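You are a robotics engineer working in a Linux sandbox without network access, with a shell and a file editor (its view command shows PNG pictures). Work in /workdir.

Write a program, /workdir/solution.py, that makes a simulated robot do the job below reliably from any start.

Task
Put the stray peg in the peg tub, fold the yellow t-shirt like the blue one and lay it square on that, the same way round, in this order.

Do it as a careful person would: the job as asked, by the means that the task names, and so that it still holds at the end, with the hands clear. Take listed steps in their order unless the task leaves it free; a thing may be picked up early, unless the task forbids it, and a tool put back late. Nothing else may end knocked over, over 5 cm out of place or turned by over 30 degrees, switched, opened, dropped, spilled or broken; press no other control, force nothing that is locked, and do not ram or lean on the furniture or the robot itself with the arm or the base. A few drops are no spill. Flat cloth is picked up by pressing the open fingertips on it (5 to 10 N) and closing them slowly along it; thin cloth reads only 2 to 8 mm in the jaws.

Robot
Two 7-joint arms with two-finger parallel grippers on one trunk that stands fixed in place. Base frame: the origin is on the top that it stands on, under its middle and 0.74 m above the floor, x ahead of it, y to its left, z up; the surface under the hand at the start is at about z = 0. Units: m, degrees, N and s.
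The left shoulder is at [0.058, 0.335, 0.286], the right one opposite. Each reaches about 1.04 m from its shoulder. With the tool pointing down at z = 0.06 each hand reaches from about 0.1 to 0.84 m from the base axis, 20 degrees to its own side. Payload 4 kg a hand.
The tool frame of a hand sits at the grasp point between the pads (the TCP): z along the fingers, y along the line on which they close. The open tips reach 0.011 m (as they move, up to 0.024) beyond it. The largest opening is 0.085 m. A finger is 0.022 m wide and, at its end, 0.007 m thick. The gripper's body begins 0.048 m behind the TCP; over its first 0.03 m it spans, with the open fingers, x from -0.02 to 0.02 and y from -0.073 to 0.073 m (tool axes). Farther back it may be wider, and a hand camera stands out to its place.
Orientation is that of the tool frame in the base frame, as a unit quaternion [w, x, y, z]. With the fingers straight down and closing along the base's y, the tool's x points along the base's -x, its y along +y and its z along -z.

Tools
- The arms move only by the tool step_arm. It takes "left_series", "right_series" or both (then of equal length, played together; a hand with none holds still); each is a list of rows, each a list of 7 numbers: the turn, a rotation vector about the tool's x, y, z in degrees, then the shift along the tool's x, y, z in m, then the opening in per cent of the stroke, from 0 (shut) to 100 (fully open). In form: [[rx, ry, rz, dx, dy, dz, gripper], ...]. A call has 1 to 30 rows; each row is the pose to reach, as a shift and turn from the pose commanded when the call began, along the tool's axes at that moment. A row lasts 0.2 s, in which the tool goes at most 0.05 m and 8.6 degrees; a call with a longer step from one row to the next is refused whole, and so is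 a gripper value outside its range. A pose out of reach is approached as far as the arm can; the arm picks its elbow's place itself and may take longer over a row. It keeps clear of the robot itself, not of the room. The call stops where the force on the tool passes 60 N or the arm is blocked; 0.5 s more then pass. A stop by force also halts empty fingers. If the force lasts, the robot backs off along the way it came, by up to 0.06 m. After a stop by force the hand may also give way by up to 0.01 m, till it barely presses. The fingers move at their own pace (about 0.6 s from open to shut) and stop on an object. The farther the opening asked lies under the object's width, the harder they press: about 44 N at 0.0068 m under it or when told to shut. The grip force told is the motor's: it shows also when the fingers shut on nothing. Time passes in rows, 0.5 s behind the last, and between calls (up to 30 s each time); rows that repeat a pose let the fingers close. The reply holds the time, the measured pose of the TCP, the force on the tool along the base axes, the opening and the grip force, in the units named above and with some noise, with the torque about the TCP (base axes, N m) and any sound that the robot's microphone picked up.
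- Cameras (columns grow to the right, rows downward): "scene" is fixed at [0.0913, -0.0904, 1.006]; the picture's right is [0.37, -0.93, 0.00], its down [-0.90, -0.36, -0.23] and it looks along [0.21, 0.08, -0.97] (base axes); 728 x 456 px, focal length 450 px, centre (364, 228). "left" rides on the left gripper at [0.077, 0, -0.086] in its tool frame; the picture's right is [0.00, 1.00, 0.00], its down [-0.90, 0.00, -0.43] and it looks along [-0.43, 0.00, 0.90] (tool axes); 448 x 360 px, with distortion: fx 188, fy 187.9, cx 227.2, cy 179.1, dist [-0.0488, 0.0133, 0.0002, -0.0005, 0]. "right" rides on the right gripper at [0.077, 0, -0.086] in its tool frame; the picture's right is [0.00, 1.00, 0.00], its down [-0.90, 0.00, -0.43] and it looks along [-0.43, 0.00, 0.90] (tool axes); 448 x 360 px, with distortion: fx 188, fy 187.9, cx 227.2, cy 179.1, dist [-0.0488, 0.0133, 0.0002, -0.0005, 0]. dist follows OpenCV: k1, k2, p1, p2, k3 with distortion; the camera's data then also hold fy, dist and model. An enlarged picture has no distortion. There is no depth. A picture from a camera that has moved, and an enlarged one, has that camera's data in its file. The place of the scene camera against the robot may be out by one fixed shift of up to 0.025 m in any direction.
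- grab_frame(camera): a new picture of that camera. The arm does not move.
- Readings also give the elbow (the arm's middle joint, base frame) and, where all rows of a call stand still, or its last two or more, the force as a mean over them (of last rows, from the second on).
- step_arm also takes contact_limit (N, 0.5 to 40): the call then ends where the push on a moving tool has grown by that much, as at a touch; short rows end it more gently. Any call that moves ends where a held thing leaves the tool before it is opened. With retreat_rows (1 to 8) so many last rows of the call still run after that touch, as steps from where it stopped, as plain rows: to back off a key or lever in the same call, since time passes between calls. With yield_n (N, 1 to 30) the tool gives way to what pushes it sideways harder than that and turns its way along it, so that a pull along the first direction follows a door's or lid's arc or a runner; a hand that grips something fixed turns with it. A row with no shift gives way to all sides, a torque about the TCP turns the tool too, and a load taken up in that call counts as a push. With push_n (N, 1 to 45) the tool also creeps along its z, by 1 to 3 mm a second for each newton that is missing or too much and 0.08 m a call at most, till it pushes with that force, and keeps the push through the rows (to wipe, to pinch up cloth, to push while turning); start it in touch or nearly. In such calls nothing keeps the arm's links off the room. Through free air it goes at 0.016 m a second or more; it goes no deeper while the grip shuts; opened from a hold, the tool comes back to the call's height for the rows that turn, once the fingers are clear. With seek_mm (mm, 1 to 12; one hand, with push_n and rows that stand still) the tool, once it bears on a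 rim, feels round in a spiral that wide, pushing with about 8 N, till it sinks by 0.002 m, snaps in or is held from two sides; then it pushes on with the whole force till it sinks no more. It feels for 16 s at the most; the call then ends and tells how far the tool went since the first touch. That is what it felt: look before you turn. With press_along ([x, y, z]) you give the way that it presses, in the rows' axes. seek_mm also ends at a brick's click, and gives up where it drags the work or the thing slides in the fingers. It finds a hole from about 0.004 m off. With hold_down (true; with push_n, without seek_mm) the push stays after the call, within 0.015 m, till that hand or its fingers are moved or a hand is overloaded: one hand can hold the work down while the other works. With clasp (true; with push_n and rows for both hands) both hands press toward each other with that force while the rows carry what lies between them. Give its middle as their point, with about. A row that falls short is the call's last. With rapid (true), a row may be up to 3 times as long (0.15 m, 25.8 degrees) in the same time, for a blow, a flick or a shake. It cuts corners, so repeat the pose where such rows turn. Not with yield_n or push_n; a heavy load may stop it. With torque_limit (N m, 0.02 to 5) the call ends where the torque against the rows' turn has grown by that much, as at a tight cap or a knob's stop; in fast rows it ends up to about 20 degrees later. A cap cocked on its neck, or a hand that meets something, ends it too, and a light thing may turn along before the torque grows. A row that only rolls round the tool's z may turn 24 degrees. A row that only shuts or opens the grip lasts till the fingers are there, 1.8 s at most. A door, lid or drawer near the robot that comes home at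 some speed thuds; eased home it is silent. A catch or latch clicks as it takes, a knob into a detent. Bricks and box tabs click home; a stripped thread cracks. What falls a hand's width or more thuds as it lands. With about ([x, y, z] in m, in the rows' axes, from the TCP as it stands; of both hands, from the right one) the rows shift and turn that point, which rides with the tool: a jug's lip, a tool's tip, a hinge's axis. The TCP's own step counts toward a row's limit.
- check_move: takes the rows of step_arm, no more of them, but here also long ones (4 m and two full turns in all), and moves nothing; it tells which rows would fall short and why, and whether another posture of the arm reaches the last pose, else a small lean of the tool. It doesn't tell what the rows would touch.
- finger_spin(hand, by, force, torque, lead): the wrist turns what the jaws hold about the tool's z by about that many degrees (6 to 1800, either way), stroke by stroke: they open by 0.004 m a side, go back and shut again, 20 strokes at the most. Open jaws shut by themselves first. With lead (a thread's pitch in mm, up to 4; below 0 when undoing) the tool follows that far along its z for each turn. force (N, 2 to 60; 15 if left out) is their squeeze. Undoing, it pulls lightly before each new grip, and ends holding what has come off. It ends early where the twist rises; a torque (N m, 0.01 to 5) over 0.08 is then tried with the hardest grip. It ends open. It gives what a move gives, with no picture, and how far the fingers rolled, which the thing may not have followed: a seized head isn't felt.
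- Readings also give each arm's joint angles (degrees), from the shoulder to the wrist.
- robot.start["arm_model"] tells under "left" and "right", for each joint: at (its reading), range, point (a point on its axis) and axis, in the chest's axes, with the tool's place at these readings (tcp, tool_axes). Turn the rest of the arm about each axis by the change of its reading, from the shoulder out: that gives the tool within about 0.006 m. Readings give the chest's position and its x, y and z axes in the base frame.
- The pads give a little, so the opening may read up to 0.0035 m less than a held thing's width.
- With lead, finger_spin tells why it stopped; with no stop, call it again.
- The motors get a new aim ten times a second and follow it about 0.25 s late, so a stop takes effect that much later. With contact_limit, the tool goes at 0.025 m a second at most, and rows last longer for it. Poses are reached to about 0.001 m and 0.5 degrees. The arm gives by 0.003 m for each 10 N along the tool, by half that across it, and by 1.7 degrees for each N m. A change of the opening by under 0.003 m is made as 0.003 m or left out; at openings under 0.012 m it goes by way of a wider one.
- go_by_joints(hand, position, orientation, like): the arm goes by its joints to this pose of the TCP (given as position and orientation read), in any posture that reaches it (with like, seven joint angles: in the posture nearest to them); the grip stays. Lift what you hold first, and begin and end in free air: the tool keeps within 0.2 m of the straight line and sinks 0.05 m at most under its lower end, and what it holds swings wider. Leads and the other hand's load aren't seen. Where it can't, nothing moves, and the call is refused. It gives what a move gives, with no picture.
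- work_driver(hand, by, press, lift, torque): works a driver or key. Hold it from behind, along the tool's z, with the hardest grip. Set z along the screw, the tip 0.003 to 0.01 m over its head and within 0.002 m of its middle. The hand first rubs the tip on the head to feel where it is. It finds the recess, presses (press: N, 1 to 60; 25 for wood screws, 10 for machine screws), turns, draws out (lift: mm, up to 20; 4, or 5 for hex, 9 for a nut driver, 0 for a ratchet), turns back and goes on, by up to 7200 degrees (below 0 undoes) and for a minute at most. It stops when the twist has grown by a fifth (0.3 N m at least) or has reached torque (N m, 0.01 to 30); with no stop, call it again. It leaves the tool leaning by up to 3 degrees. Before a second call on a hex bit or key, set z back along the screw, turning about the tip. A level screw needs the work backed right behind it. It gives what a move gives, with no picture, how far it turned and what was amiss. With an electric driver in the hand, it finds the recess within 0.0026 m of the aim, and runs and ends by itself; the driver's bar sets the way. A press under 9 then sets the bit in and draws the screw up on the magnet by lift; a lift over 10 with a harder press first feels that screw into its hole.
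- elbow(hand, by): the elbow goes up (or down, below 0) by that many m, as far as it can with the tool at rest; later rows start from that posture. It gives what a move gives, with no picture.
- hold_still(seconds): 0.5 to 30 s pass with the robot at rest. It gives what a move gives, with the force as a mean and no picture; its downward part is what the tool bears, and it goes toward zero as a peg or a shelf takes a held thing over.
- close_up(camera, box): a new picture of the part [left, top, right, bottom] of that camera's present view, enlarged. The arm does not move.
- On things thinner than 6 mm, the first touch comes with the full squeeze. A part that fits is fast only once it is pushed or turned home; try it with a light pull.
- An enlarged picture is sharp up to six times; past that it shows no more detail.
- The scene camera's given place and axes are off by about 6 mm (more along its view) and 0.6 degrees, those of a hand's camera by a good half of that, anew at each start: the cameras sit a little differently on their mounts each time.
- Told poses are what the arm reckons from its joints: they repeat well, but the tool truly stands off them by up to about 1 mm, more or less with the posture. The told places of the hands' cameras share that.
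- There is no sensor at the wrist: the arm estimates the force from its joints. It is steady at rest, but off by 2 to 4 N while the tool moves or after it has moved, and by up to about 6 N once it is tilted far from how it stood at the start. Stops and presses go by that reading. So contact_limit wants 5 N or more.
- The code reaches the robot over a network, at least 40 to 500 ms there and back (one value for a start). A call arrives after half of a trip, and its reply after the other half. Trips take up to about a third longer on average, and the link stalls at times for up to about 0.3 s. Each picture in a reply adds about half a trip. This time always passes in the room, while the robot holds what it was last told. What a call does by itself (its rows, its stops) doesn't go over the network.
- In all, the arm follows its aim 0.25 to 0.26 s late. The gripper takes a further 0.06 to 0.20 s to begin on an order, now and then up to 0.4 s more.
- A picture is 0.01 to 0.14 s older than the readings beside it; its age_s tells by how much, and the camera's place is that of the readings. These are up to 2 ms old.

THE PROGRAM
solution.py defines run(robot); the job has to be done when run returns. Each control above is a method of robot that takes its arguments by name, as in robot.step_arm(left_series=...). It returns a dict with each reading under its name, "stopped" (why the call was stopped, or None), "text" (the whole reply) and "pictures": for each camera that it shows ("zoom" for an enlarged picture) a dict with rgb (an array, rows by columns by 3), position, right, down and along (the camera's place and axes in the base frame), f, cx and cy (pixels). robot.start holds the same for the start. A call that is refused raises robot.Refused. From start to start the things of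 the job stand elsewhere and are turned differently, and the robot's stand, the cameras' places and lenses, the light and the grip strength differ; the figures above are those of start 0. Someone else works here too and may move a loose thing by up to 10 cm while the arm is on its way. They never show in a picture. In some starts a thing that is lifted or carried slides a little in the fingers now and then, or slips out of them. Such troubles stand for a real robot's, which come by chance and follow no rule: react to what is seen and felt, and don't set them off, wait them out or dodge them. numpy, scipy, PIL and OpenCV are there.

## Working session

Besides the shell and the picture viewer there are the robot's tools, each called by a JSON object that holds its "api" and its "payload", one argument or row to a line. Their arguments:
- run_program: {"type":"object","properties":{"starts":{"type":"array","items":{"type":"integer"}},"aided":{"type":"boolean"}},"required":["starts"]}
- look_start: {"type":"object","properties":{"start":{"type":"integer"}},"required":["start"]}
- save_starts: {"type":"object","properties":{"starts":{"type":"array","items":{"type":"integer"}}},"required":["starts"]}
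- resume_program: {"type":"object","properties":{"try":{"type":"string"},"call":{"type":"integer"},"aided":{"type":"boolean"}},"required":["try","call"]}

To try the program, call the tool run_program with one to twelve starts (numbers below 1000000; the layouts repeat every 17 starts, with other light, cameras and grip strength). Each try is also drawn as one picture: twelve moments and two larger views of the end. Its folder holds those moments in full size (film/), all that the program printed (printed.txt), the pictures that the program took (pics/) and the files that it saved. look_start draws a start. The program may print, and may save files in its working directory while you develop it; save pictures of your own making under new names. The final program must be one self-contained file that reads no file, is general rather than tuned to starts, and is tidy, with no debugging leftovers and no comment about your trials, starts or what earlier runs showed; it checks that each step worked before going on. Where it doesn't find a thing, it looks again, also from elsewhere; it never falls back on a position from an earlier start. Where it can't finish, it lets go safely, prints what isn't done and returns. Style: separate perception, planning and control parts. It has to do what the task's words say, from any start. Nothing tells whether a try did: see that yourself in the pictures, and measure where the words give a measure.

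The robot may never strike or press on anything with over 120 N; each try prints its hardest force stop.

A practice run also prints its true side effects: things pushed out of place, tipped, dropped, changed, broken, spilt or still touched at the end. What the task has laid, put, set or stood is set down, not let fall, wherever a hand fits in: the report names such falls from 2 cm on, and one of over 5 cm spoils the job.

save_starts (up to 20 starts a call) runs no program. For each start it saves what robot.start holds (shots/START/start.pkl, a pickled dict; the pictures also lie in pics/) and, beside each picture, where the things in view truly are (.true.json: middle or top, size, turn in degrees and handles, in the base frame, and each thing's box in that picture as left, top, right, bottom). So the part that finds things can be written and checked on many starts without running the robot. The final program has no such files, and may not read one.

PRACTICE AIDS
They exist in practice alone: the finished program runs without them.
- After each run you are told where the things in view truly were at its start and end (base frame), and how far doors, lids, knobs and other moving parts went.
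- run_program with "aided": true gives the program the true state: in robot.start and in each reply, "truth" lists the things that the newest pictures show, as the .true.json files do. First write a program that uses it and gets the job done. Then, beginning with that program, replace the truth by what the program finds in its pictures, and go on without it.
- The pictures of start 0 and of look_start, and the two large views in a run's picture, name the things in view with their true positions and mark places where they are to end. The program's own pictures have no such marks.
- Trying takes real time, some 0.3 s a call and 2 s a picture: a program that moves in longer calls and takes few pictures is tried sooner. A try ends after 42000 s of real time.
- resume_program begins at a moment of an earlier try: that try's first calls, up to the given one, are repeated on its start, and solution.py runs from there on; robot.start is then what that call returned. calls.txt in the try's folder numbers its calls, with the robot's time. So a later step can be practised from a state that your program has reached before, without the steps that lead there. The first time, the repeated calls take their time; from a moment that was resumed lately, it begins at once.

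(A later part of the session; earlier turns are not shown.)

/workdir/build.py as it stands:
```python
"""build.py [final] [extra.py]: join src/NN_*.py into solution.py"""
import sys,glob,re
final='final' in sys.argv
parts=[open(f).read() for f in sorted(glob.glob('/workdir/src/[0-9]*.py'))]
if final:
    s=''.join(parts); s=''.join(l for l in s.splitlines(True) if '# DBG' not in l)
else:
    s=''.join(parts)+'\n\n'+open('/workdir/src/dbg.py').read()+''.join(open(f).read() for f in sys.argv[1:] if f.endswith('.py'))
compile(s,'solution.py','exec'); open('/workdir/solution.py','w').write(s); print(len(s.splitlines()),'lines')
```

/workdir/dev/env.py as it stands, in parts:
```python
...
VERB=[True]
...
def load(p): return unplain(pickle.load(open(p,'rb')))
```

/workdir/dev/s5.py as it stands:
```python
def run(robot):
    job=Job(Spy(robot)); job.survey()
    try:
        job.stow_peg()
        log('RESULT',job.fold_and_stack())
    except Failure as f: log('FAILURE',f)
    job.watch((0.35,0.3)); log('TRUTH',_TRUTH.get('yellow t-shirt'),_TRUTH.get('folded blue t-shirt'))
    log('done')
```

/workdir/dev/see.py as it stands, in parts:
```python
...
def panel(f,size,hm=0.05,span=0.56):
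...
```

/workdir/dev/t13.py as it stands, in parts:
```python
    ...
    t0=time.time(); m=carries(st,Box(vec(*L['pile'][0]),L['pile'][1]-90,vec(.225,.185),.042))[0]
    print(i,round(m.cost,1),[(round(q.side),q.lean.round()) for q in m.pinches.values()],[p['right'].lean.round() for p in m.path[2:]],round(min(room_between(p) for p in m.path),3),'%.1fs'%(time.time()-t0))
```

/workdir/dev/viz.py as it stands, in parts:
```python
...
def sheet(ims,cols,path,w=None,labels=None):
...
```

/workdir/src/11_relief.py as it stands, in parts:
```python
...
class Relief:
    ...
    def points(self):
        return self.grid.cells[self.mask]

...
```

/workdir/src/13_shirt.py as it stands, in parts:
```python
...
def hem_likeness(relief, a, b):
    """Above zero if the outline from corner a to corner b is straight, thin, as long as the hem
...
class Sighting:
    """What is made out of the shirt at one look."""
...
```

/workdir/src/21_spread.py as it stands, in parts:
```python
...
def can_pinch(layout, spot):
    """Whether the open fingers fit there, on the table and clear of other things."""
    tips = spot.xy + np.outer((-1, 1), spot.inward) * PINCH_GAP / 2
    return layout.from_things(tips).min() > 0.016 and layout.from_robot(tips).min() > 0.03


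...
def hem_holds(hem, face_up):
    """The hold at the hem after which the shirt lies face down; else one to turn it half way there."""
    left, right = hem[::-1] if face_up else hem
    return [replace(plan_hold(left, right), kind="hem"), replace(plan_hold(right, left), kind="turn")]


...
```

```bash
cd /workdir/dev && sed -i 's/round(min(room_between(p) for p in m.path),3)/round(float(min(room_between(p) for p in m.path)),3)/' t13.py && time python3 t13.py 2>&1 | tail -32; cat env.py see.py logs.sh; ls ../runs | tail -30; nproc
```

```text
26.2   -> corners 73 0.2 ['H1', 'S1'] 0.6s || 26.3   -> corners 60 0.5 ['N5', 'S3'] 0.6s || 26.4  hem -> hem 34 0.0 ['H2', 'H1'] 0.2s || 26.5  hem -> turn -1 0.6 ['S7', 'H10'] 0.2s
28.2   -> corners 57 0.1 ['H1', 'S2'] 0.6s || 28.3   -> corners 26 0.2 ['S1', 'S1'] 0.7s || 28.4   -> corners 26 0.3 ['S1', 'S1'] 0.7s || 28.5   -> corners 2 0.0 ['S1', 'S1'] 0.7s
29.2   -> corners -43 0.2 ['N3', 'H1'] 0.7s || 29.3  hem -> corners -4 0.0 ['S1', 'H1'] 0.7s || 29.4  hem -> turn -61 0.2 ['H1', 'H1'] 0.2s || 29.5 FLAT hem -> turn 26 1.5 ['H1', 'H2'] 0.2s
31.2  hem -> turn -73 1.1 ['H11', 'H12'] 0.2s || 31.3   -> corners -63 0.9 ['H7', 'S1'] 0.7s || 31.4   -> corners -65 1.0 ['H7', 'S1'] 0.7s || 31.5   -> corners 60 0.1 ['S1', 'S1'] 0.7s
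32.2   -> corners 66 0.7 ['H1', 'S1'] 0.6s || 32.3   -> corners -74 0.5 ['H1', 'S1'] 0.7s || 32.4   -> corners 93 0.6 ['S1', 'H1'] 0.7s || 32.5   -> corners -83 0.7 ['H1', 'S1'] 0.7s
33.2   -> corners 62 0.4 ['S1', 'N7'] 0.6s || 33.3   -> corners 76 0.3 ['H5', 'S3'] 0.7s || 33.4   -> corners 76 0.8 ['N4', 'S0'] 0.6s || 33.5  hem -> hem -3 0.0 ['H1', 'H1'] 0.2s
{'left': Pinch(p=array([0.562, 0.283, 0.024]), side=np.float64(-0.31129507303862525), lean=array([0., 0.]), gap=0.045, inward=array([-0.005, -1.   ]))} 0.2632910250914402 [0.561 0.062 0.044]
{'left': Pinch(p=array([0.268, 0.239, 0.024]), side=np.float64(-0.31129507303861814), lean=array([-14.,   0.]), gap=0.045, inward=array([-0.005, -1.   ]))} 0.3453189622794598 [0.267 0.11  0.039]
{'right': Pinch(p=array([ 0.558, -0.131,  0.024]), side=np.float64(-0.3112950730386004), lean=array([0., 0.]), gap=0.045, inward=array([0.005, 1.   ]))} 0.31420003922214146 [0.559 0.108 0.045]
{'right': Pinch(p=array([ 0.266, -0.061,  0.024]), side=np.float64(-0.3112950730386075), lean=array([-4.,  0.]), gap=0.045, inward=array([0.005, 1.   ]))} 0.30839387677416585 [0.267 0.041 0.038]
{'left': (array([0.246, 0.159, 0.024]), 75, array([-12.,   0.])), 'right': (array([0.247, 0.005, 0.024]), -75, array([ 0., -0.]))} 0.7298143395800115 [0.6   0.157 0.055]
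{'left': (array([0.246, 0.159, 0.024]), -105, array([ 0., 12.])), 'right': (array([0.247, 0.005, 0.024]), -75, array([-6., 24.]))} 1.0551973289233838 [0.6   0.157 0.055]
{'left': (array([0.246, 0.159, 0.024]), 75, array([-18., -12.])), 'right': (array([0.247, 0.005, 0.024]), 105, array([-0.,  0.]))} 1.1753101907344354 [0.6   0.157 0.055]
{'left': (array([0.246, 0.159, 0.024]), -105, array([-18., -24.])), 'right': (array([0.247, 0.005, 0.024]), 105, array([-6., 30.]))} 2.8732796360606816 [0.6   0.157 0.055]
0.643944501876831
0 3.8 [(90, array([0., 2.])), (90, array([ 0., 14.]))] [array([-6.,  6.]), array([-12.,   6.]), array([-54.,  24.]), array([-54.,  24.]), array([-24.,  18.]), array([-12.,  18.]), array([-12.,  18.])] 0.013 2.0s
1 0.7 [(90, array([-0., -0.])), (90, array([ 0., 11.]))] [array([-6.,  6.]), array([-12.,  12.]), array([-18.,  36.]), array([-24.,  36.]), array([-12.,  24.]), array([-12.,  18.]), array([-12.,  18.])] 0.028 1.0s
2 0.7 [(90, array([0., 0.])), (-90, array([0., 8.]))] [array([-5.,  0.]), array([-12.,   6.]), array([-24.,   6.]), array([-24.,   6.]), array([-12.,   6.]), array([-6., 12.]), array([ 0., 12.])] 0.046 1.0s
3 1.3 [(90, array([0., 0.])), (90, array([ 0., 20.]))] [array([-6.,  6.]), array([-6., 12.]), array([-12.,  30.]), array([-18.,  30.]), array([-18.,  30.]), array([-6., 30.]), array([ 0., 30.])] 0.032 1.0s
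4 1.4 [(90, array([0., 1.])), (90, array([ 0., 21.]))] [array([-6.,  6.]), array([-6., 12.]), array([-24.,  42.]), array([-30.,  42.]), array([-18.,  36.]), array([-6., 30.]), array([-6., 30.])] 0.03 1.0s
5 1.4 [(90, array([-0., -0.])), (90, array([ 0., 23.]))] [array([-6.,  6.]), array([-6., 18.]), array([-12.,  42.]), array([ 0., 36.]), array([-6., 36.]), array([ 6., 30.]), array([ 0., 36.])] 0.033 1.0s
6 2.7 [(90, array([0., 0.])), (-90, array([ 0., 23.]))] [array([-5.,  0.]), array([ 0., 12.]), array([-24.,  36.]), array([-12.,  30.]), array([ 0., 30.]), array([12., 36.]), array([18., 36.])] 0.054 1.0s
7 1.4 [(90, array([0., 1.])), (90, array([ 0., 21.]))] [array([-6.,  6.]), array([-6., 12.]), array([-12.,  30.]), array([-18.,  30.]), array([-18.,  30.]), array([-6., 30.]), array([-12.,  36.])] 0.027 1.0s
8 0.6 [(90, array([0., 0.])), (90, array([ 0., 12.]))] [array([-6.,  6.]), array([-12.,  12.]), array([-12.,  12.]), array([-18.,  12.]), array([-18.,  12.]), array([-12.,  18.]), array([-6., 18.])] 0.028 1.0s
9 1.3 [(90, array([0., 1.])), (90, array([ 0., 19.]))] [array([-6.,  6.]), array([-6., 12.]), array([-12.,  36.]), array([-18.,  36.]), array([-12.,  30.]), array([ 0., 24.]), array([-6., 30.])] 0.028 1.0s
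10 0.5 [(90, array([-0., -0.])), (90, array([ 0., 10.]))] [array([-6.,  6.]), array([-12.,   6.]), array([-24.,  18.]), array([-30.,  18.]), array([-12.,  12.]), array([-18.,  18.]), array([-12.,  18.])] 0.027 1.0s
11 2.1 [(90, array([0., 0.])), (-90, array([ 0., 16.]))] [array([-5.,  0.]), array([-12.,  12.]), array([-18.,  18.]), array([-6., 12.]), array([ 0., 18.]), array([ 0., 30.]), array([ 0., 36.])] 0.054 1.0s
12 0.7 [(90, array([-0., -0.])), (-90, array([0., 5.]))] [array([-5.,  0.]), array([-12.,   6.]), array([-12.,   0.]), array([-18.,   0.]), array([-12.,   0.]), array([-6., 12.]), array([ 0., 12.])] 0.054 1.0s
13 0.5 [(90, array([0., 0.])), (90, array([ 0., 10.]))] [array([-6.,  6.]), array([-12.,  12.]), array([-12.,  18.]), array([-24.,  18.]), array([-12.,  12.]), array([-12.,  18.]), array([-12.,  18.])] 0.027 1.0s
14 1.3 [(90, array([0., 2.])), (90, array([ 0., 17.]))] [array([-6.,  6.]), array([-6., 12.]), array([-24.,  48.]), array([-12.,  42.]), array([-6., 30.]), array([-6., 24.]), array([-6., 24.])] 0.028 1.0s
15 0.5 [(90, array([-0., -0.])), (-90, array([0., 4.]))] [array([-5.,  0.]), array([-6.,  0.]), array([-12.,  -6.]), array([-18.,  -6.]), array([-18.,  -6.]), array([-12.,   6.]), array([-12.,  12.])] 0.054 1.1s
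16 2.8 [(90, array([-0., -0.])), (-90, array([ 0., 22.]))] [array([-5.,  0.]), array([ 0., 12.]), array([-18.,  30.]), array([-6., 24.]), array([-6., 30.]), array([ 0., 42.]), array([18., 36.])] 0.054 1.0s
import glob,sys,os,pickle,json
sys.path.insert(0,'/workdir/dev')
from viz import sheet
exec(compile(''.join(open(_f).read() for _f in sorted(glob.glob('/workdir/src/[0-9]*.py'))),'/workdir/solution.py','exec'))
np.set_printoptions(precision=3,suppress=True,linewidth=200)
VERB=[True]
def log(*a):
    if VERB[0]: print(*a)
def dump(*a): pass
def bgr(i): return np.ascontiguousarray(i[:,:,::-1])
def draw(R,hm=0.05,size=None,scale=1.0,span=0.56):
    """colour and height side by side, centred, fixed span; returns images and a point mapper"""
    c=(R.points.min(0)+R.points.max(0))/2; g=Grid.over(c-span/2,c+span/2,span/(size or 374))
    idx=R.grid.index(g.cells)[...,::-1].astype('f4')
    m=cv2.remap(R.mask.astype('u1'),idx,None,cv2.INTER_NEAREST)>0
    a=cv2.remap(R.rgb.astype('f4'),idx,None,cv2.INTER_LINEAR); a=np.where(m[...,None],a,a*0.45)
    h=cv2.remap(R.height.astype('f4'),idx,None,cv2.INTER_LINEAR)
    b=cv2.applyColorMap(np.clip((h+0.003)/hm*255,0,255).astype('u1'),cv2.COLORMAP_TURBO)*m[...,None]
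    px=lambda p:tuple(int(round(x)) for x in g.index(np.array(p)[:2])[::-1])
    return bgr(np.clip(a,0,255).astype('u1')),b.astype('u1'),px
def unplain(o):
    if isinstance(o,dict) and '__c' in o: return globals()[o['__c']](**{k:unplain(v) for k,v in o.items() if k!='__c'})
    if isinstance(o,dict): return {k:unplain(v) for k,v in o.items()}
    if isinstance(o,list): return [unplain(v) for v in o]
    return o
def load(p): return unplain(pickle.load(open(p,'rb')))
"""see.py RUN[:start,..] [first last] [size] [h]: looks of runs, one row per start"""
from env import *
def panel(f,size,hm=0.05,span=0.56):
    d=load(f); R=d['relief']; a,b,px=draw(R,size=size,hm=hm,span=span)
    t=d['truth'].get('yellow t-shirt')
    for im in (a,b):
        if t:
            for p,c in zip(t['own_corners']+[t['neck']],[(255,0,0),(255,255,0),(0,0,255),(255,0,255),(255,255,255)]): cv2.circle(im,px(p),3,c,-1)
        hf=f.replace('look','hold')
        if os.path.exists(hf):
            H=load(hf)
            for h,q in (H.pinches if hasattr(H,'pinches') else H).items():
                n=heading(q.side+90)*q.gap/2; cv2.line(im,px(q.p[:2]-n),px(q.p[:2]+n),(0,255,0) if h=='left' else (255,255,255),2)
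    return a,b,d
if __name__=='__main__':
    run,_,st=sys.argv[1].partition(':'); A=sys.argv[2:]
    lo,hi=(int(A[0]),int(A[1])) if len(A)>1 else (1,99); size=int(A[2]) if len(A)>2 else 300; H='h' in A
    ds=[f'/workdir/runs/{run}_start{s}' for s in st.split(',')] if st else sorted(glob.glob(f'/workdir/runs/{run}_*'),key=lambda d:int(d.split('start')[1]))
    rows=[];labs=[]
    for d in ds:
        fs=sorted(glob.glob(d+'/look*.pkl')); fs=fs[lo:] if lo<0 else [f for f in fs if lo<=int(f[-6:-4])<=hi]
        ps=[panel(f,size,span=0.3 if 'z' in A else 0.56) for f in fs]
        rows.append([p[0] for p in ps]); labs.append([f"{d.split('start')[1]}.{int(f[-6:-4])}" for f in fs])
        if H: rows.append([p[1] for p in ps]); labs.append(['']*len(ps))
    n=max(map(len,rows)); blank=np.zeros_like(rows[0][0])
    per=max(1,1650//(n*size))
    if H and per>1:
        rows=[r+[blank]*(n-len(r)) for r in rows]; labs=[l+['']*(n-len(l)) for l in labs]
    sheet([x for r in rows for x in r+[blank]*(n-len(r))],n*per,'/workdir/pics/a.png',labels=[x for l in labs for x in l+['']*(n-len(l))])
#!/bin/bash
# logs.sh RUN [pattern]
cd /workdir; for d in runs/$1_*; do echo "== $d $(tail -1 $d/log.txt | cut -c1-60)"; grep -E "${2:->>}" $d/log.txt | sed 's/calib \[.*\] \[/calib [/; s/np.float64//g; s/array//g' | cut -c1-${3:-200}; done
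019_start6
019_start7
019_start8
019_start9
020_start11
020_start12
020_start15
020_start2
020_start24
020_start30
021_start15
022_start11
022_start18
022_start20
022_start24
023_start11
024_start10
024_start11
025_start17
025_start18
025_start20
025_start22
025_start24
025_start25
025_start26
025_start28
025_start29
025_start31
025_start32
025_start33
2
real	0m42.104s
user	0m39.603s
sys	0m2.270s
```

```bash
cd /workdir && python3 build.py dev/s5.py
```

```text
1788 lines
```

{"api": "run_program", "payload": {
  "starts": [25,26,29],
  "aided": true
}}

```text
start 25: the program crashed; ended at 359 s after 207 calls; force stops 0; side effects: none; picture: runs/026_start25/film.png
truly, at the start (base frame, m): stray peg middle [0.335, -0.024, 0.005], turned 78.0 degrees; peg tub top [0.469, -0.197, 0.004], turned 91.0 degrees; yellow t-shirt middle [0.465, 0.144, 0.022], its own corners (two of the hem, then the upper outer ends) [[0.512, 0.167, 0.005], [0.497, 0.153, 0.002], [0.412, 0.186, 0.001], [0.57, 0.097, 0.001]], the middle of its top edge [0.434, 0.087, 0.002], 23% lying open; peg tub middle [0.469, -0.197, 0.02], turned 91.0 degrees; folded blue t-shirt middle [0.4, 0.362, 0.031], turned 84.0 degrees; folded green t-shirt middle [0.402, 0.376, 0.01], turned 81.0 degrees
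truly, at the end (base frame, m): stray peg middle [0.47, -0.204, 0.009], turned 90.0 degrees; peg tub top [0.469, -0.197, 0.004], turned 91.0 degrees; yellow t-shirt middle [0.345, 0.067, 0.006], its own corners (two of the hem, then the upper outer ends) [[0.124, -0.076, 0.005], [0.135, 0.177, 0.008], [0.484, 0.178, 0.014], [0.414, -0.07, 0.001]], the middle of its top edge [0.532, 0.074, 0.005], 82% lying open
Traceback (most recent call last):
  File "solution.py", line 1785, in run
    log('RESULT',job.fold_and_stack())
                 ~~~~~~~~~~~~~~~~~~^^
  File "solution.py", line 1732, in fold_and_stack
    strip = self.turn_in_sides(seen, pile.size[1] / 2)
  File "solution.py", line 1703, in turn_in_sides
    if not self.make(side_folds(self.layout, seen, frame, sign, half, -0.09, 0.5)):
           ~~~~~~~~~^^^^^^^^^^^^^^^^^^^^^^^^^^^^^^^^^^^^^^^^^^^^^^^^^^^^^^^^^^^^^^
  File "solution.py", line 1678, in make
    move = self.first_in_reach(moves)
  File "solution.py", line 1657, in first_in_reach
    if self.can_reach(option.pinches):
       ~~~~~~~~~~~~~~^^^^^^^^^^^^^^^^
  File "solution.py", line 1550, in can_reach
    return self.arms.reaches({h: w + [To(p=pinches[h].p, lean=pinches[h].lean)] * (h in pinches)
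                                           ~~~~~~~^^^
KeyError: 'right'

start 26: the program ran to its end; ended at 560 s after 335 calls; force stops 0; side effects: none; picture: runs/026_start26/film.png
truly, at the start (base frame, m): stray peg middle [0.228, -0.028, 0.005], turned 23.0 degrees; peg tub top [0.472, -0.08, 0.004], turned 55.0 degrees; yellow t-shirt middle [0.365, 0.178, 0.022], its own corners (two of the hem, then the upper outer ends) [[0.417, 0.178, 0.005], [0.397, 0.172, 0.002], [0.336, 0.24, 0.001], [0.438, 0.089, 0.001]], the middle of its top edge [0.311, 0.141, 0.002], 23% lying open; peg tub middle [0.472, -0.08, 0.02], turned 55.0 degrees; folded blue t-shirt middle [0.31, 0.526, 0.031], turned 75.0 degrees; folded green t-shirt middle [0.314, 0.534, 0.01], turned 72.0 degrees
truly, at the end (base frame, m): stray peg middle [0.47, -0.08, 0.009], turned 54.0 degrees; peg tub top [0.472, -0.08, 0.004], turned 55.0 degrees; yellow t-shirt middle [0.255, 0.211, 0.006], its own corners (two of the hem, then the upper outer ends) [[0.408, 0.399, 0.002], [0.445, 0.093, 0.011], [0.185, -0.042, 0.01], [0.234, 0.43, 0.001]], the middle of its top edge [0.28, 0.175, 0.006], 67% lying open

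start 29: the program crashed; ended at 304 s after 190 calls; force stops 0; side effects: none; picture: runs/026_start29/film.png
truly, at the start (base frame, m): stray peg middle [0.337, -0.089, 0.005], turned 159.0 degrees; peg tub top [0.538, -0.273, 0.004], turned 118.0 degrees; yellow t-shirt middle [0.424, 0.048, 0.022], its own corners (two of the hem, then the upper outer ends) [[0.476, 0.047, 0.005], [0.456, 0.041, 0.002], [0.395, 0.11, 0.001], [0.496, -0.042, 0.001]], the middle of its top edge [0.37, 0.012, 0.002], 23% lying open; folded blue t-shirt middle [0.44, 0.259, 0.031], turned 108.0 degrees; folded green t-shirt middle [0.438, 0.264, 0.01], turned 105.0 degrees; peg tub middle [0.538, -0.273, 0.02], turned 118.0 degrees
truly, at the end (base frame, m): stray peg middle [0.536, -0.272, 0.009], turned 119.0 degrees; peg tub top [0.538, -0.273, 0.004], turned 118.0 degrees; yellow t-shirt middle [0.325, -0.033, 0.005], its own corners (two of the hem, then the upper outer ends) [[0.061, -0.105, 0.01], [0.171, 0.191, 0.011], [0.485, 0.059, 0.003], [0.347, -0.283, 0.008]], the middle of its top edge [0.511, -0.097, 0.002], 93% lying open
Traceback (most recent call last):
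  File "solution.py", line 1785, in run
    log('RESULT',job.fold_and_stack())
                 ~~~~~~~~~~~~~~~~~~^^
  File "solution.py", line 1732, in fold_and_stack
    strip = self.turn_in_sides(seen, pile.size[1] / 2)
  File "solution.py", line 1703, in turn_in_sides
    if not self.make(side_folds(self.layout, seen, frame, sign, half, -0.09, 0.5)):
           ~~~~~~~~~^^^^^^^^^^^^^^^^^^^^^^^^^^^^^^^^^^^^^^^^^^^^^^^^^^^^^^^^^^^^^^
  File "solution.py", line 1678, in make
    move = self.first_in_reach(moves)
  File "solution.py", line 1657, in first_in_reach
    if self.can_reach(option.pinches):
       ~~~~~~~~~~~~~~^^^^^^^^^^^^^^^^
  File "solution.py", line 1550, in can_reach
    return self.arms.reaches({h: w + [To(p=pinches[h].p, lean=pinches[h].lean)] * (h in pinches)
                                           ~~~~~~~^^^
KeyError: 'right'
```

```bash
cd /workdir && dev/logs.sh 026 'LOOK|flat|PLAN|MISSED|HELD|lay |PILE|>>|check|in turn|FAIL' 170 | sed 's/floor \[.*//' ; cd dev; python3 see.py 026:25,29 1 99 230
```

```text
== runs/026_start25 PILE Box(origin=array([0.39434964, 0.3618253 ]), angle=np.fl
LOOK 1 area 0.030 open 0.23 
  flat? mis 23.4 ang 123 [0.  0.9 0.  0.7 0.  0.  0.  0. ] up [0.0431 0.0655 0.0677]
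PLAN corners {'left': ([0.522, 0.237], -34, [0.0, 0.0]), 'right': ([0.387, 0.078], -37, [0.0, 0.0])} 40 0.02
HELD span 0.442 [1.6, 1.6] {'left': [19, 14, 39, 45, 43], 'right': [41, 43, 29, 22, 10]}
lay corners ['left', 'right'] 0.43 [0.2  0.05] 5
LOOK 2 area 0.084 open 0.58 
  flat? mis 16.8 ang -110 [1.  0.1 1.  0.1 0.4 0.  1.  0. ] down [0.0094 0.0272 0.0317]
PLAN corners {'left': ([0.426, 0.19], -49, [0.0, 0.0]), 'right': ([0.384, -0.112], -97, [0.0, 0.0])} 8 0.0
HELD span 0.436 [2.3, 2.3] {'left': [10, 20, 43, 45, 42], 'right': [39, 44, 47, 2, 26]}
lay corners ['left', 'right'] 0.424 [0.2  0.05] 5
LOOK 3 area 0.097 open 0.68 
  flat? mis 16.6 ang 147 [0.5 1.  0.6 0.5 0.  0.1 0.  0.9] down [0.0171 0.026  0.0284]
PLAN corners {'left': ([0.143, 0.261], 67, [4.0, 40.0]), 'right': ([0.549, 0.13], 107, [0.0, 0.0])} -72 1.89
HELD span 0.502 [3.9, 2.3] {'left': [9, 23, 51, 38, 44], 'right': [47, 37, 2, 48, 26]}
lay corners ['left', 'right'] 0.49 [0.2  0.05] 0
LOOK 4 area 0.088 open 0.61 
  flat? mis 16.9 ang -37 [0.  0.  0.7 0.  1.  0.8 1.  0.9] up [0.0156 0.0261 0.032 ]
PLAN corners {'left': ([0.444, 0.151], -47, [0.0, 0.0]), 'right': ([0.173, -0.203], -55, [12.0, -28.0])} 37 0.99
HELD span 0.487 [2.3, 3.9] {'left': [35, 51, 49, 2, 27], 'right': [49, 30, 1, 49, 24]}
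lay corners ['left', 'right'] 0.475 [0.19 0.05] 0
LOOK 5 area 0.100 open 0.68 
  flat? mis 11.1 ang 174 [1.  1.  1.  1.  0.2 0.4 0.  0. ] down [0.0046 0.0222 0.0237]
PLAN sleeves {'left': ([0.172, 0.279], 23, [-34.0, -12.0]), 'right': ([0.163, -0.187], -8, [-30.0, 4.0])} 1 1.64
HELD span 0.490 [2.1, 3.6] {'left': [35, 52, 49, 3, 27], 'right': [51, 33, 2, 50, 25]}
lay sleeves ['left', 'right'] 0.478 [0.19 0.05] 0
LOOK 6 area 0.102 open 0.7 
  flat? mis 13.2 ang 95 [0.8 1.  1.  1.  0.2 0.  0.2 0. ] down [0.0049 0.0114 0.0185]
PLAN corners {'left': ([0.433, 0.189], -38, [0.0, 0.0]), 'right': ([0.145, -0.211], -33, [-36.0, 8.0])} 36 1.63
HELD span 0.521 [2.1, 3.1] {'left': [2, 31, 52, 36, 45], 'right': [52, 37, 2, 49, 26]}
lay corners ['left', 'right'] 0.509 [0.21 0.02] 5
LOOK 7 area 0.087 open 0.61 
  flat? mis 15.4 ang -33 [0.2 0.  1.  0.  1.  0.5 1.  1. ] down [0.0066 0.0109 0.014 ]
PLAN corners {'left': ([0.169, 0.269], 28, [-34.0, -12.0]), 'right': ([0.462, 0.168], 137, [0.0, 0.0])} -71 1.35
HELD span 0.381 [2.3, 2.3] {'left': [2, 30, 50, 40, 42], 'right': [38, 50, 48, 3, 26]}
lay corners ['left', 'right'] 0.369 [0.21 0.07] 0
LOOK 8 area 0.127 open 0.86 
  flat? mis 8.1 ang -79 [0.8 1.  0.9 1.  0.8 0.6 0.2 0.8] down [0.0045 0.0167 0.0263]
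PLAN sleeves {'left': ([0.631, 0.002], -81, [0.0, 0.0]), 'right': ([0.185, -0.124], -58, [8.0, -14.0])} 74 0.52
HELD span 0.504 [2.3, 3.1] {'left': [51, 35, 2, 50, 27], 'right': [34, 50, 50, 1, 26]}
lay sleeves ['left', 'right'] 0.492 [0.2  0.05] 0
LOOK 9 area 0.101 open 0.69 
  flat? mis 10.6 ang -178 [1.  1.  1.  1.  0.5 0.5 0.  0. ] down [0.0055 0.0156 0.0195]
PLAN corners {'left': ([0.168, 0.251], 21, [-34.0, -12.0]), 'right': ([0.456, 0.182], 142, [0.0, 0.0])} -76 1.2
MISSED ['left']
HELD span 0.363 [3.6, 2.9] {'left': [49, 37, 3, 45, 20], 'right': [30, 2, 36, 50, 40]}
lay corners ['left', 'right'] 0.351 [0.21 0.09] -5
LOOK 10 area 0.102 open 0.71 
  flat? mis 17.6 ang 70 [0.3 1.  0.  1.  0.2 1.  0.  0. ] down [0.0065 0.0229 0.0266]
PLAN hem {'left': ([0.178, -0.003], -68, [0.0, 2.0]), 'right': ([0.398, -0.114], 23, [0.0, 0.0])} -63 0.19
HELD span 0.277 [2.9, 2.9] {'left': [27, 3, 37, 46, 44], 'right': [2, 28, 44, 36, 44]}
lay hem ['left', 'right'] 0.265 [0.14 0.06] 0
LOOK 11 area 0.123 open 0.82 
  flat? mis 6.7 ang 1 [1.  1.  1.  1.  0.1 0.3 0.9 1. ] down [0.005  0.0113 0.0139]
PILE Box(origin=([0.39434964, 0.3618253 ]), angle=(-11.888656616210938), size=([0.22082884, 0.17988495]), top=(0.03648876534600236))
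== runs/026_start26 done
LOOK 1 area 0.029 open 0.23 
  flat? mis 23.5 ang 62 [0.8 0.2 0.6 0.  0.  0.  0.  0. ] down [0.0465 0.0582 0.0714]
PLAN corners {'left': ([0.269, 0.153], -67, [-4.0, 8.0]), 'right': ([0.454, 0.097], 40, [0.0, 0.0])} -73 0.36
  in turn [0.011, 0.027, 0.011]
HELD span 0.220 [1.7, 2.8] {'left': [36, 42, 29, 21, 9], 'right': [26, 41, 37, 3, 21]}
lay corners ['left', 'right'] 0.208 [0.21 0.22] -5
LOOK 2 area 0.060 open 0.43 
  flat? mis 20.3 ang -139 [0.8 0.5 0.2 0.7 0.  0.  0.  0. ] up [0.0262 0.0458 0.0505]
PLAN corners {'left': ([0.469, 0.135], -158, [0.0, 0.0]), 'right': ([0.172, 0.115], -59, [0.0, 0.0])} 86 0.45
HELD span 0.397 [2.8, 3.1] {'left': [20, 9, 36, 41, 42], 'right': [28, 45, 43, 2, 25]}
lay corners ['left', 'right'] 0.385 [0.16 0.22] -5
LOOK 3 area 0.102 open 0.69 
  flat? mis 14.2 ang -44 [0.7 0.  1.  0.1 1.  0.2 1.  0.3] down [0.0081 0.0166 0.0185]
PLAN corners {'left': ([0.175, 0.432], 17, [-26.0, -8.0]), 'right': ([0.456, 0.279], 127, [0.0, 4.0])} -61 0.82
HELD span 0.389 [2.8, 2.0] {'left': [30, 2, 40, 49, 42], 'right': [49, 38, 3, 46, 26]}
lay corners ['left', 'right'] 0.377 [0.17 0.22] -5
LOOK 4 area 0.119 open 0.81 
  flat? mis 10.4 ang -71 [0.9 0.9 0.9 0.8 0.8 0.8 0.  0. ] up [0.0048 0.0139 0.0297]
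PLAN sleeves {'left': ([0.566, 0.177], -68, [0.0, 0.0]), 'right': ([0.133, 0.03], -59, [0.0, 0.0])} 71 0.21
HELD span 0.505 [2.5, 3.1] {'left': [33, 50, 51, 3, 27], 'right': [50, 33, 1, 51, 26]}
lay sleeves ['left', 'right'] 0.493 [0.2  0.17] 5
LOOK 5 area 0.101 open 0.69 
  flat? mis 12.2 ang 102 [0.8 1.  1.  1.  0.1 0.  0.2 0. ] down [0.0055 0.0104 0.0143]
PLAN turn {'left': ([0.421, 0.326], -32, [-2.0, 2.0]), 'right': ([0.481, 0.031], 50, [0.0, 0.0])} -11 0.06
HELD span 0.328 [2.0, 2.5] {'left': [2, 33, 49, 37, 46], 'right': [33, 2, 34, 49, 44]}
lay turn ['left', 'right'] 0.316 [0.38 0.06] 90
LOOK 6 area 0.086 open 0.6 
  flat? mis 17.9 ang 89 [0.  0.  0.5 0.6 0.4 0.2 0.8 1. ] up [0.0108 0.0272 0.0315]
PLAN hem {'left': ([0.543, 0.03], -130, [0.0, 0.0]), 'right': ([0.256, 0.046], -48, [0.0, 0.0])} 93 0.62
HELD span 0.307 [2.8, 3.9] {'left': [32, 2, 34, 47, 44], 'right': [2, 32, 47, 34, 43]}
lay hem ['left', 'right'] 0.295 [0.16 0.26] -15
LOOK 7 area 0.124 open 0.87 
  flat? mis 8.4 ang -15 [0.8 0.  1.  0.8 0.9 0.9 1.  1. ] down [0.0049 0.0073 0.0172]
PLAN sleeves {'left': ([0.474, 0.394], -27, [0.0, 0.0]), 'right': ([0.384, -0.019], 21, [0.0, 0.0])} 12 0.0
HELD span 0.467 [3.1, 3.1] {'left': [51, 34, 3, 47, 23], 'right': [36, 52, 47, 3, 24]}
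lay sleeves ['left', 'right'] 0.455 [0.2  0.18] 5
LOOK 8 area 0.112 open 0.75 
  flat? mis 18.0 ang -169 [0.  0.  0.8 0.9 0.2 0.8 0.2 0. ] down [0.0045 0.0152 0.0199]
PLAN turn {'left': ([0.457, 0.369], -41, [0.0, 0.0]), 'right': ([0.491, 0.066], 34, [0.0, 0.0])} -6 0.0
HELD span 0.328 [2.5, 2.0] {'left': [32, 2, 34, 48, 45], 'right': [2, 33, 47, 36, 45]}
lay turn ['left', 'right'] 0.316 [0.38 0.06] 90
LOOK 9 area 0.086 open 0.59 
  flat? mis 17.4 ang 89 [0.  0.  0.5 0.5 0.3 0.3 0.9 1. ] down [0.0095 0.0263 0.0438]
PLAN hem {'left': ([0.53, 0.027], -135, [0.0, 0.0]), 'right': ([0.226, 0.037], -58, [0.0, 0.0])} 92 0.59
HELD span 0.315 [2.8, 3.1] {'left': [3, 32, 48, 35, 44], 'right': [33, 2, 32, 49, 43]}
lay hem ['left', 'right'] 0.303 [0.16 0.26] -15
LOOK 10 area 0.133 open 0.93 
  flat? mis 7.0 ang -15 [1.  0.5 1.  0.9 0.6 0.8 1.  1. ] up [0.0047 0.0054 0.0116]
PLAN turn {'left': ([0.158, 0.396], 23, [-30.0, -12.0]), 'right': ([0.118, 0.104], 130, [0.0, 0.0])} 8 0.77
HELD span 0.324 [2.0, 2.5] {'left': [3, 30, 46, 34, 44], 'right': [32, 8, 29, 46, 40]}
lay turn ['left', 'right'] 0.312 [0.38 0.06] 90
LOOK 11 area 0.088 open 0.63 
  flat? mis 15.8 ang -101 [0.9 0.9 0.7 0.8 0.  0.  0.  0. ] down [0.0055 0.0145 0.0362]
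PLAN hem {'left': ([0.539, 0.055], -122, [0.0, 0.0]), 'right': ([0.232, 0.046], -53, [0.0, 0.0])} 88 0.5
HELD span 0.329 [2.8, 2.5] {'left': [33, 7, 27, 45, 38], 'right': [2, 30, 43, 33, 44]}
lay hem ['left', 'right'] 0.317 [0.16 0.25] -15
LOOK 12 area 0.112 open 0.76 
  flat? mis 15.2 ang 63 [0.4 0.  0.5 0.9 0.9 0.  0.6 0.3] down [0.0048 0.015  0.026 ]
PLAN corners {'left': ([0.09, 0.116], -82, [-2.0, 14.0]), 'right': ([0.363, 0.014], 193, [0.0, 0.0])} -69 0.58
  in turn [0.027, 0.03, 0.03]
HELD span 0.344 [2.8, 2.5] {'left': [4, 30, 47, 35, 38], 'right': [32, 44, 47, 2, 27]}
lay corners ['left', 'right'] 0.332 [0.18 0.23] -5
LOOK 13 area 0.119 open 0.81 
  flat? mis 12.1 ang -77 [0.9 1.  0.9 0.9 0.2 0.6 0.  0. ] down [0.0047 0.0172 0.0224]
PLAN sleeves {'left': ([0.592, 0.185], -84, [0.0, 0.0]), 'right': ([0.156, 0.054], -39, [0.0, 0.0])} 73 0.24
HELD span 0.517 [1.7, 2.5] {'left': [52, 33, 3, 51, 27], 'right': [34, 52, 51, 2, 28]}
lay sleeves ['left', 'right'] 0.505 [0.2  0.16] 5
LOOK 14 area 0.106 open 0.72 
  flat? mis 12.0 ang 101 [0.8 1.  1.  1.  0.2 0.  0.2 0. ] down [0.0046 0.011  0.0183]
PLAN turn {'left': ([0.441, 0.332], -39, [0.0, 0.0]), 'right': ([0.489, 0.038], 45, [0.0, 0.0])} -9 0.0
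HELD span 0.328 [3.1, 1.7] {'left': [32, 3, 33, 48, 45], 'right': [2, 33, 49, 38, 47]}
lay turn ['left', 'right'] 0.316 [0.38 0.06] 90
LOOK 15 area 0.082 open 0.56 
  flat? mis 19.3 ang 86 [0.  0.  0.5 0.2 0.4 0.1 1.  0.5] down [0.0057 0.0394 0.0533]
PLAN hem {'left': ([0.494, 0.031], -132, [0.0, 0.0]), 'right': ([0.212, 0.043], -31, [0.0, 0.0])} 93 0.6
HELD span 0.319 [2.8, 2.8] {'left': [2, 32, 47, 36, 45], 'right': [32, 2, 33, 48, 43]}
lay hem ['left', 'right'] 0.307 [0.16 0.26] -15
LOOK 16 area 0.124 open 0.88 
  flat? mis 7.2 ang -14 [1.  0.  1.  0.8 0.6 1.  1.  1. ] up [0.0051 0.0071 0.0154]
PLAN sleeves {'left': ([0.414, 0.374], 7, [-2.0, 0.0]), 'right': ([0.378, -0.022], 15, [0.0, 0.0])} 5 0.03
HELD span 0.445 [3.1, 2.8] {'left': [28, 44, 44, 8, 25], 'right': [51, 33, 2, 47, 25]}
lay sleeves ['left', 'right'] 0.433 [0.19 0.19] 0
FAILURE the shirt could not be spread flat
== runs/026_start29 PILE Box(origin=array([0.44220691, 0.25923792]), angle=np.fl
    >> ['right hand out of reach, approached as far as the arm can: row 5 (row 5: joint 1 at its end (1 is at the shoulder); short by 0.019 m and 18.0 degrees)'] [[6.6, 1
LOOK 1 area 0.030 open 0.23 
  flat? mis 22.7 ang 22 [0.3 0.8 0.  0.6 0.  0.  0.  0. ] up [0.0458 0.0619 0.0676]
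PLAN corners {'left': ([0.329, 0.024], -63, [0.0, 0.0]), 'right': ([0.513, -0.033], 40, [0.0, 0.0])} -73 0.23
  in turn [0.025, 0.004, 0.03]
HELD span 0.207 [1.9, 2.7] {'left': [35, 40, 29, 20, 9], 'right': [26, 41, 33, 3, 24]}
lay corners ['left', 'right'] 0.195 [ 0.13 -0.03] -5
  in turn [0.007, 0.009, 0.006]
LOOK 2 area 0.081 open 0.55 
  flat? mis 18.3 ang 140 [0.4 0.8 0.5 0.8 0.1 0.  0.  0. ] up [0.015  0.0331 0.0367]
PLAN corners {'left': ([0.098, -0.149], -45, [0.0, 0.0]), 'right': ([0.339, -0.205], 31, [-6.0, -4.0])} -77 0.38
HELD span 0.280 [2.7, 1.9] {'left': [28, 43, 43, 4, 26], 'right': [1, 32, 50, 31, 37]}
lay corners ['left', 'right'] 0.268 [ 0.15 -0.01] -10
LOOK 3 area 0.098 open 0.72 
  flat? mis 14.5 ang 72 [0.8 1.  0.6 1.  0.  0.6 0.  0. ] down [0.0058 0.0233 0.0296]
PLAN hem {'left': ([0.172, 0.146], 33, [10.0, 16.0]), 'right': ([0.157, -0.146], 130, [8.0, -16.0])} 3 2.05
HELD span 0.317 [2.3, 2.7] {'left': [30, 39, 43, 3, 26], 'right': [6, 26, 47, 32, 40]}
lay hem ['left', 'right'] 0.305 [0.15 0.03] -25
LOOK 4 area 0.119 open 0.82 
  flat? mis 12.1 ang 51 [0.8 0.6 0.8 0.1 0.7 0.9 0.8 1. ] up [0.0089 0.0216 0.0276]
PLAN sleeves {'left': ([0.182, 0.174], 49, [14.0, 22.0]), 'right': ([0.509, -0.1], 50, [0.0, 0.0])} -50 0.75
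HELD span 0.454 [2.7, 2.3] {'left': [29, 44, 46, 3, 26], 'right': [50, 34, 2, 46, 27]}
lay sleeves ['left', 'right'] 0.442 [ 0.16 -0.09] 10
LOOK 5 area 0.094 open 0.64 
  flat? mis 17.6 ang 104 [0.7 1.  0.1 1.  0.  0.  0.  0. ] down [0.0081 0.0177 0.0225]
PLAN corners {'left': ([0.405, -0.138], -125, [0.0, 0.0]), 'right': ([0.152, -0.282], -16, [-36.0, -2.0])} 60 1.6
HELD span 0.411 [2.7, 1.5] {'left': [30, 2, 40, 48, 41], 'right': [53, 41, 2, 47, 26]}
lay corners ['left', 'right'] 0.399 [ 0.16 -0.08] 10
LOOK 6 area 0.119 open 0.83 
  flat? mis 10.0 ang -59 [0.9 0.8 0.9 0.9 0.6 1.  0.1 0.6] up [0.0048 0.0137 0.0251]
PLAN sleeves {'left': ([0.532, -0.011], -48, [0.0, 0.0]), 'right': ([0.181, -0.261], -34, [-32.0, 16.0])} 55 1.16
HELD span 0.483 [2.3, 2.7] {'left': [33, 50, 48, 3, 27], 'right': [51, 35, 1, 49, 24]}
lay sleeves ['left', 'right'] 0.471 [ 0.16 -0.09] 10
LOOK 7 area 0.102 open 0.7 
  flat? mis 12.5 ang 97 [0.8 1.  1.  1.  0.1 0.  0.2 0. ] down [0.0049 0.0097 0.0131]
PLAN turn {'left': ([0.405, 0.094], -32, [0.0, 0.0]), 'right': ([0.434, -0.202], 49, [0.0, 0.0])} -6 0.0
HELD span 0.315 [1.9, 3.0] {'left': [2, 32, 50, 36, 45], 'right': [32, 2, 36, 49, 43]}
lay turn ['left', 'right'] 0.303 [0.32 0.09] -90
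LOOK 8 area 0.085 open 0.59 
  flat? mis 17.3 ang -92 [0.  0.  0.6 0.5 0.4 0.2 1.  1. ] up [0.008  0.0196 0.0314]
PLAN hem {'left': ([0.168, 0.103], 46, [12.0, 12.0]), 'right': ([0.468, 0.112], 128, [0.0, 0.0])} -92 0.86
HELD span 0.319 [2.7, 2.7] {'left': [33, 2, 35, 49, 43], 'right': [2, 33, 48, 36, 45]}
lay hem ['left', 'right'] 0.307 [0.15 0.03] -25
LOOK 9 area 0.134 open 0.93 
  flat? mis 5.7 ang -20 [1.  1.  1.  1.  0.4 1.  1.  1. ] down [0.0047 0.0061 0.0071]
PILE Box(origin=([0.44220691, 0.25923792]), angle=(18.434947967529297), size=([0.21742025, 0.17772222]), top=(0.03857163828315003))
```

View /workdir/pics/a.png

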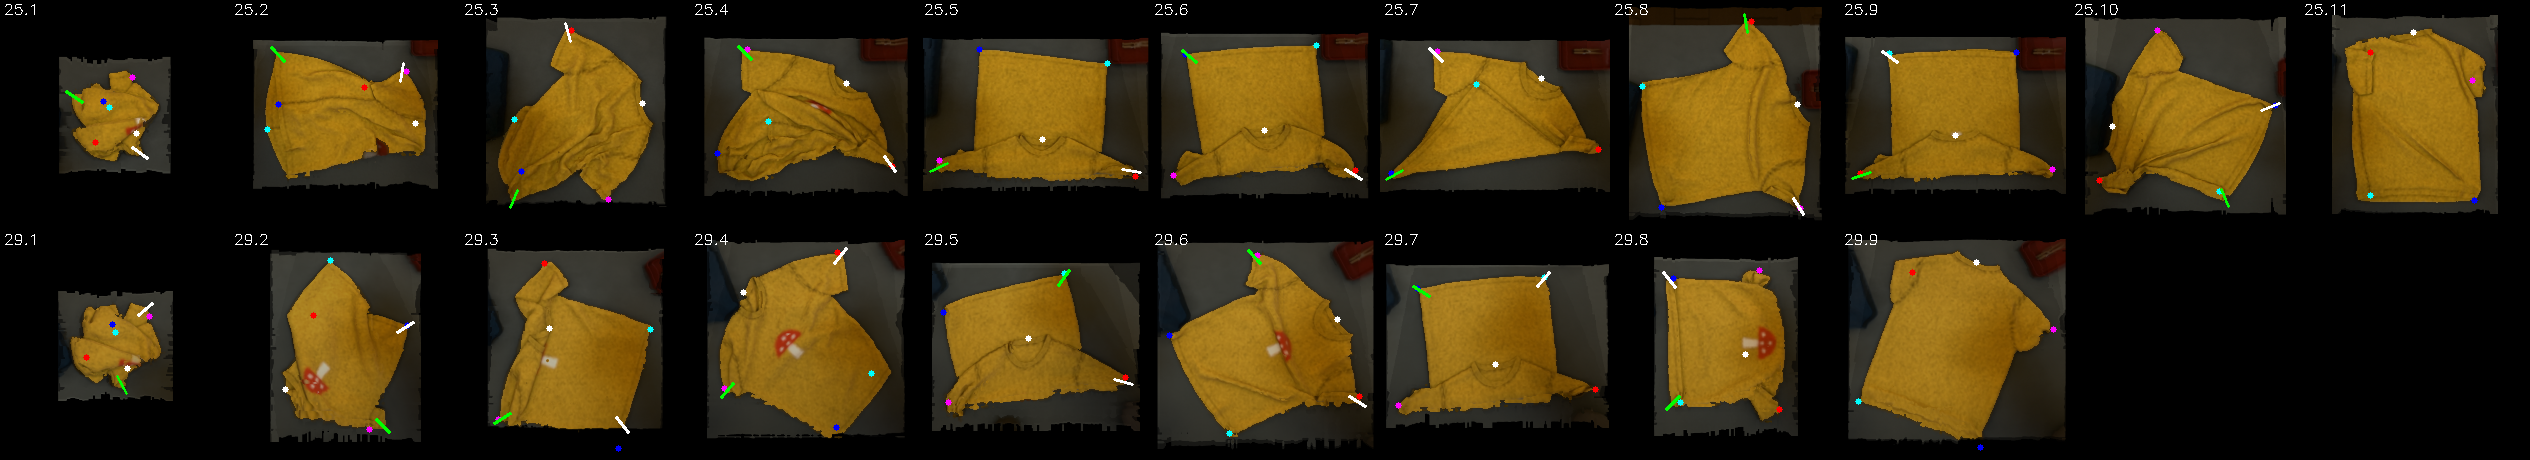

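```bash
cd /workdir/dev; cat viz.py; python3 - <<'E'
from see import *
fs=[f'/workdir/runs/026_start26/look{k:02d}.pkl' for k in range(3,17)]
ps=[panel(f,235) for f in fs]
sheet([p[0] for p in ps],7,'/workdir/pics/a.png',labels=[str(k) for k in range(3,17)])
VERB[0]=False
for s,k in ((25,5),(25,6),(25,8),(25,9),(26,4),(26,13),(29,5),(29,6),(26,7),(26,16)):
    d=load(f'/workdir/runs/026_start{s}/look{k:02d}.pkl'); S=Sighting(d['relief']); L=d['layout']
    lk,pair=max(((hem_likeness(S.relief,*p),p) for p in itertools.permutations(S.corners,2)),key=lambda o:o[0])
    print(s,k,'lk %.2f'%lk,[p.xy for p in pair],'hem',S.hem and [(p.xy,can_pinch(L,p)) for p in S.hem],S.hem and [(h.kind,round(h.cost,1)) for h in hem_holds(S.hem,S.face_up)],'xmin %.3f'%S.relief.points[:,0].min(),[p.eye for p in d['plates']][0], np.array(d['truth']['yellow t-shirt']['own_corners'])[:2,:2].tolist())
E
```

```text
import cv2, numpy as np, pickle, json
def load_pic(path):
    d=json.load(open(path.replace('.png','.json')))
    d={k:(np.array(v) if isinstance(v,list) else v) for k,v in d.items()}
    d['rgb']=cv2.imread(path)[:,:,::-1].copy(); return d
def project(p,P):
    d=P-p['position']; z=d@p['along']; x=(d@p['right'])/z; y=(d@p['down'])/z
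    if 'dist' in p:
        k1,k2,p1,p2,k3=p['dist']; r=x*x+y*y; s=1+k1*r+k2*r*r+k3*r**3
        x,y=x*s+2*p1*x*y+p2*(r+2*x*x), y*s+p1*(r+2*y*y)+2*p2*x*y
    u=p['f']*x+p['cx']; v=p.get('fy',p['f'])*y+p['cy']
    u[z<=0.01]=-100
    return u,v
def top(p,x0=-0.15,x1=0.75,y0=-0.75,y1=0.95,res=0.003,z=0,grid=True):
    xs=np.arange(x1,x0,-res); ys=np.arange(y1,y0,-res)
    X,Y=np.meshgrid(xs,ys,indexing='ij'); P=np.stack([X,Y,np.full_like(X,z)],-1)
    u,v=project(p,P)
    im=cv2.remap(np.ascontiguousarray(p['rgb'][:,:,::-1]),u.astype('f4'),v.astype('f4'),cv2.INTER_LINEAR)
    if grid:
        for x in np.arange(-0.2,1,0.1):
            for y in np.arange(-0.8,1,0.1):
                c=(int(round((y1-y)/res)),int(round((x1-x)/res)))
                cv2.circle(im,c,2 if abs(y)<1e-6 or abs(x)<1e-6 else 1,(255,255,255),-1)
    return im
def sheet(ims,cols,path,w=None,labels=None):
    if w: ims=[cv2.resize(i,(w,int(w*i.shape[0]/i.shape[1])),interpolation=cv2.INTER_AREA if i.shape[1]>w else cv2.INTER_CUBIC) for i in ims]
    H=max(i.shape[0] for i in ims); W=max(i.shape[1] for i in ims)
    rows=(len(ims)+cols-1)//cols
    o=np.zeros((rows*H,cols*W,3),np.uint8)
    for k,i in enumerate(ims):
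        r,c=divmod(k,cols); o[r*H:r*H+i.shape[0],c*W:c*W+i.shape[1]]=i
        cv2.putText(o,str(labels[k] if labels else k),(c*W+3,r*H+14),0,0.5,(255,255,255),1)
    cv2.imwrite(path,o)
25 5 lk 0.60 [array([ 0.42 , -0.123]), array([0.451, 0.176])] hem [(array([ 0.42 , -0.123]), np.False_), (array([0.451, 0.176]), np.True_)] [('hem', 37.6), ('turn', 0.0)] xmin 0.139 [0.398 0.21  0.573] [[0.459, 0.182], [0.426, -0.13]]
25 6 lk 0.58 [array([ 0.453, -0.114]), array([0.433, 0.189])] hem [(array([ 0.453, -0.114]), np.False_), (array([0.433, 0.189]), np.True_)] [('hem', 31.6), ('turn', 0.0)] xmin 0.119 [0.398 0.209 0.572] [[0.438, 0.199], [0.46, -0.121]]
25 8 lk 0.42 [array([0.483, 0.25 ]), array([0.193, 0.205])] hem [(array([0.483, 0.25 ]), np.False_), (array([0.193, 0.205]), np.True_)] [('hem', 0.4), ('turn', 1.9)] xmin 0.175 [0.439 0.219 0.596] [[0.182, 0.209], [0.477, 0.256]]
25 9 lk 0.54 [array([ 0.463, -0.119]), array([0.456, 0.182])] hem [(array([ 0.463, -0.119]), np.False_), (array([0.456, 0.182]), np.True_)] [('hem', 32.5), ('turn', 0.0)] xmin 0.153 [0.401 0.21  0.578] [[0.469, -0.126], [0.465, 0.182]]
26 4 lk 0.59 [array([0.404, 0.41 ]), array([0.139, 0.329])] hem [(array([0.404, 0.41 ]), np.False_), (array([0.139, 0.329]), np.False_)] [('hem', 30.5), ('turn', 9.8)] xmin 0.124 [0.409 0.328 0.544] [[0.408, 0.419], [0.164, 0.321]]
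26 13 lk -0.44 [array([0.442, 0.41 ]), array([0.155, 0.352])] hem None None xmin 0.148 [0.405 0.378 0.559] [[0.157, 0.321], [0.444, 0.377]]
29 5 lk -0.00 [array([ 0.405, -0.138]), array([0.33 , 0.147])] hem None None xmin 0.068 [0.422 0.211 0.491] [[0.321, 0.156], [0.414, -0.14]]
29 6 lk 0.39 [array([0.34 , 0.188]), array([0.1  , 0.044])] hem [(array([0.34 , 0.188]), np.False_), (array([0.1  , 0.044]), np.True_)] [('hem', 3.6), ('turn', 0.2)] xmin 0.094 [0.405 0.212 0.564] [[0.341, 0.197], [0.102, 0.05]]
26 7 lk 0.21 [array([0.158, 0.391]), array([0.145, 0.098])] hem None None xmin 0.134 [0.408 0.343 0.582] [[0.09, 0.109], [0.156, 0.395]]
26 16 lk -0.84 [array([0.492, 0.36 ]), array([0.17 , 0.396])] hem None None xmin 0.127 [0.41  0.345 0.583] [[0.165, 0.398], [0.1, 0.121]]
```

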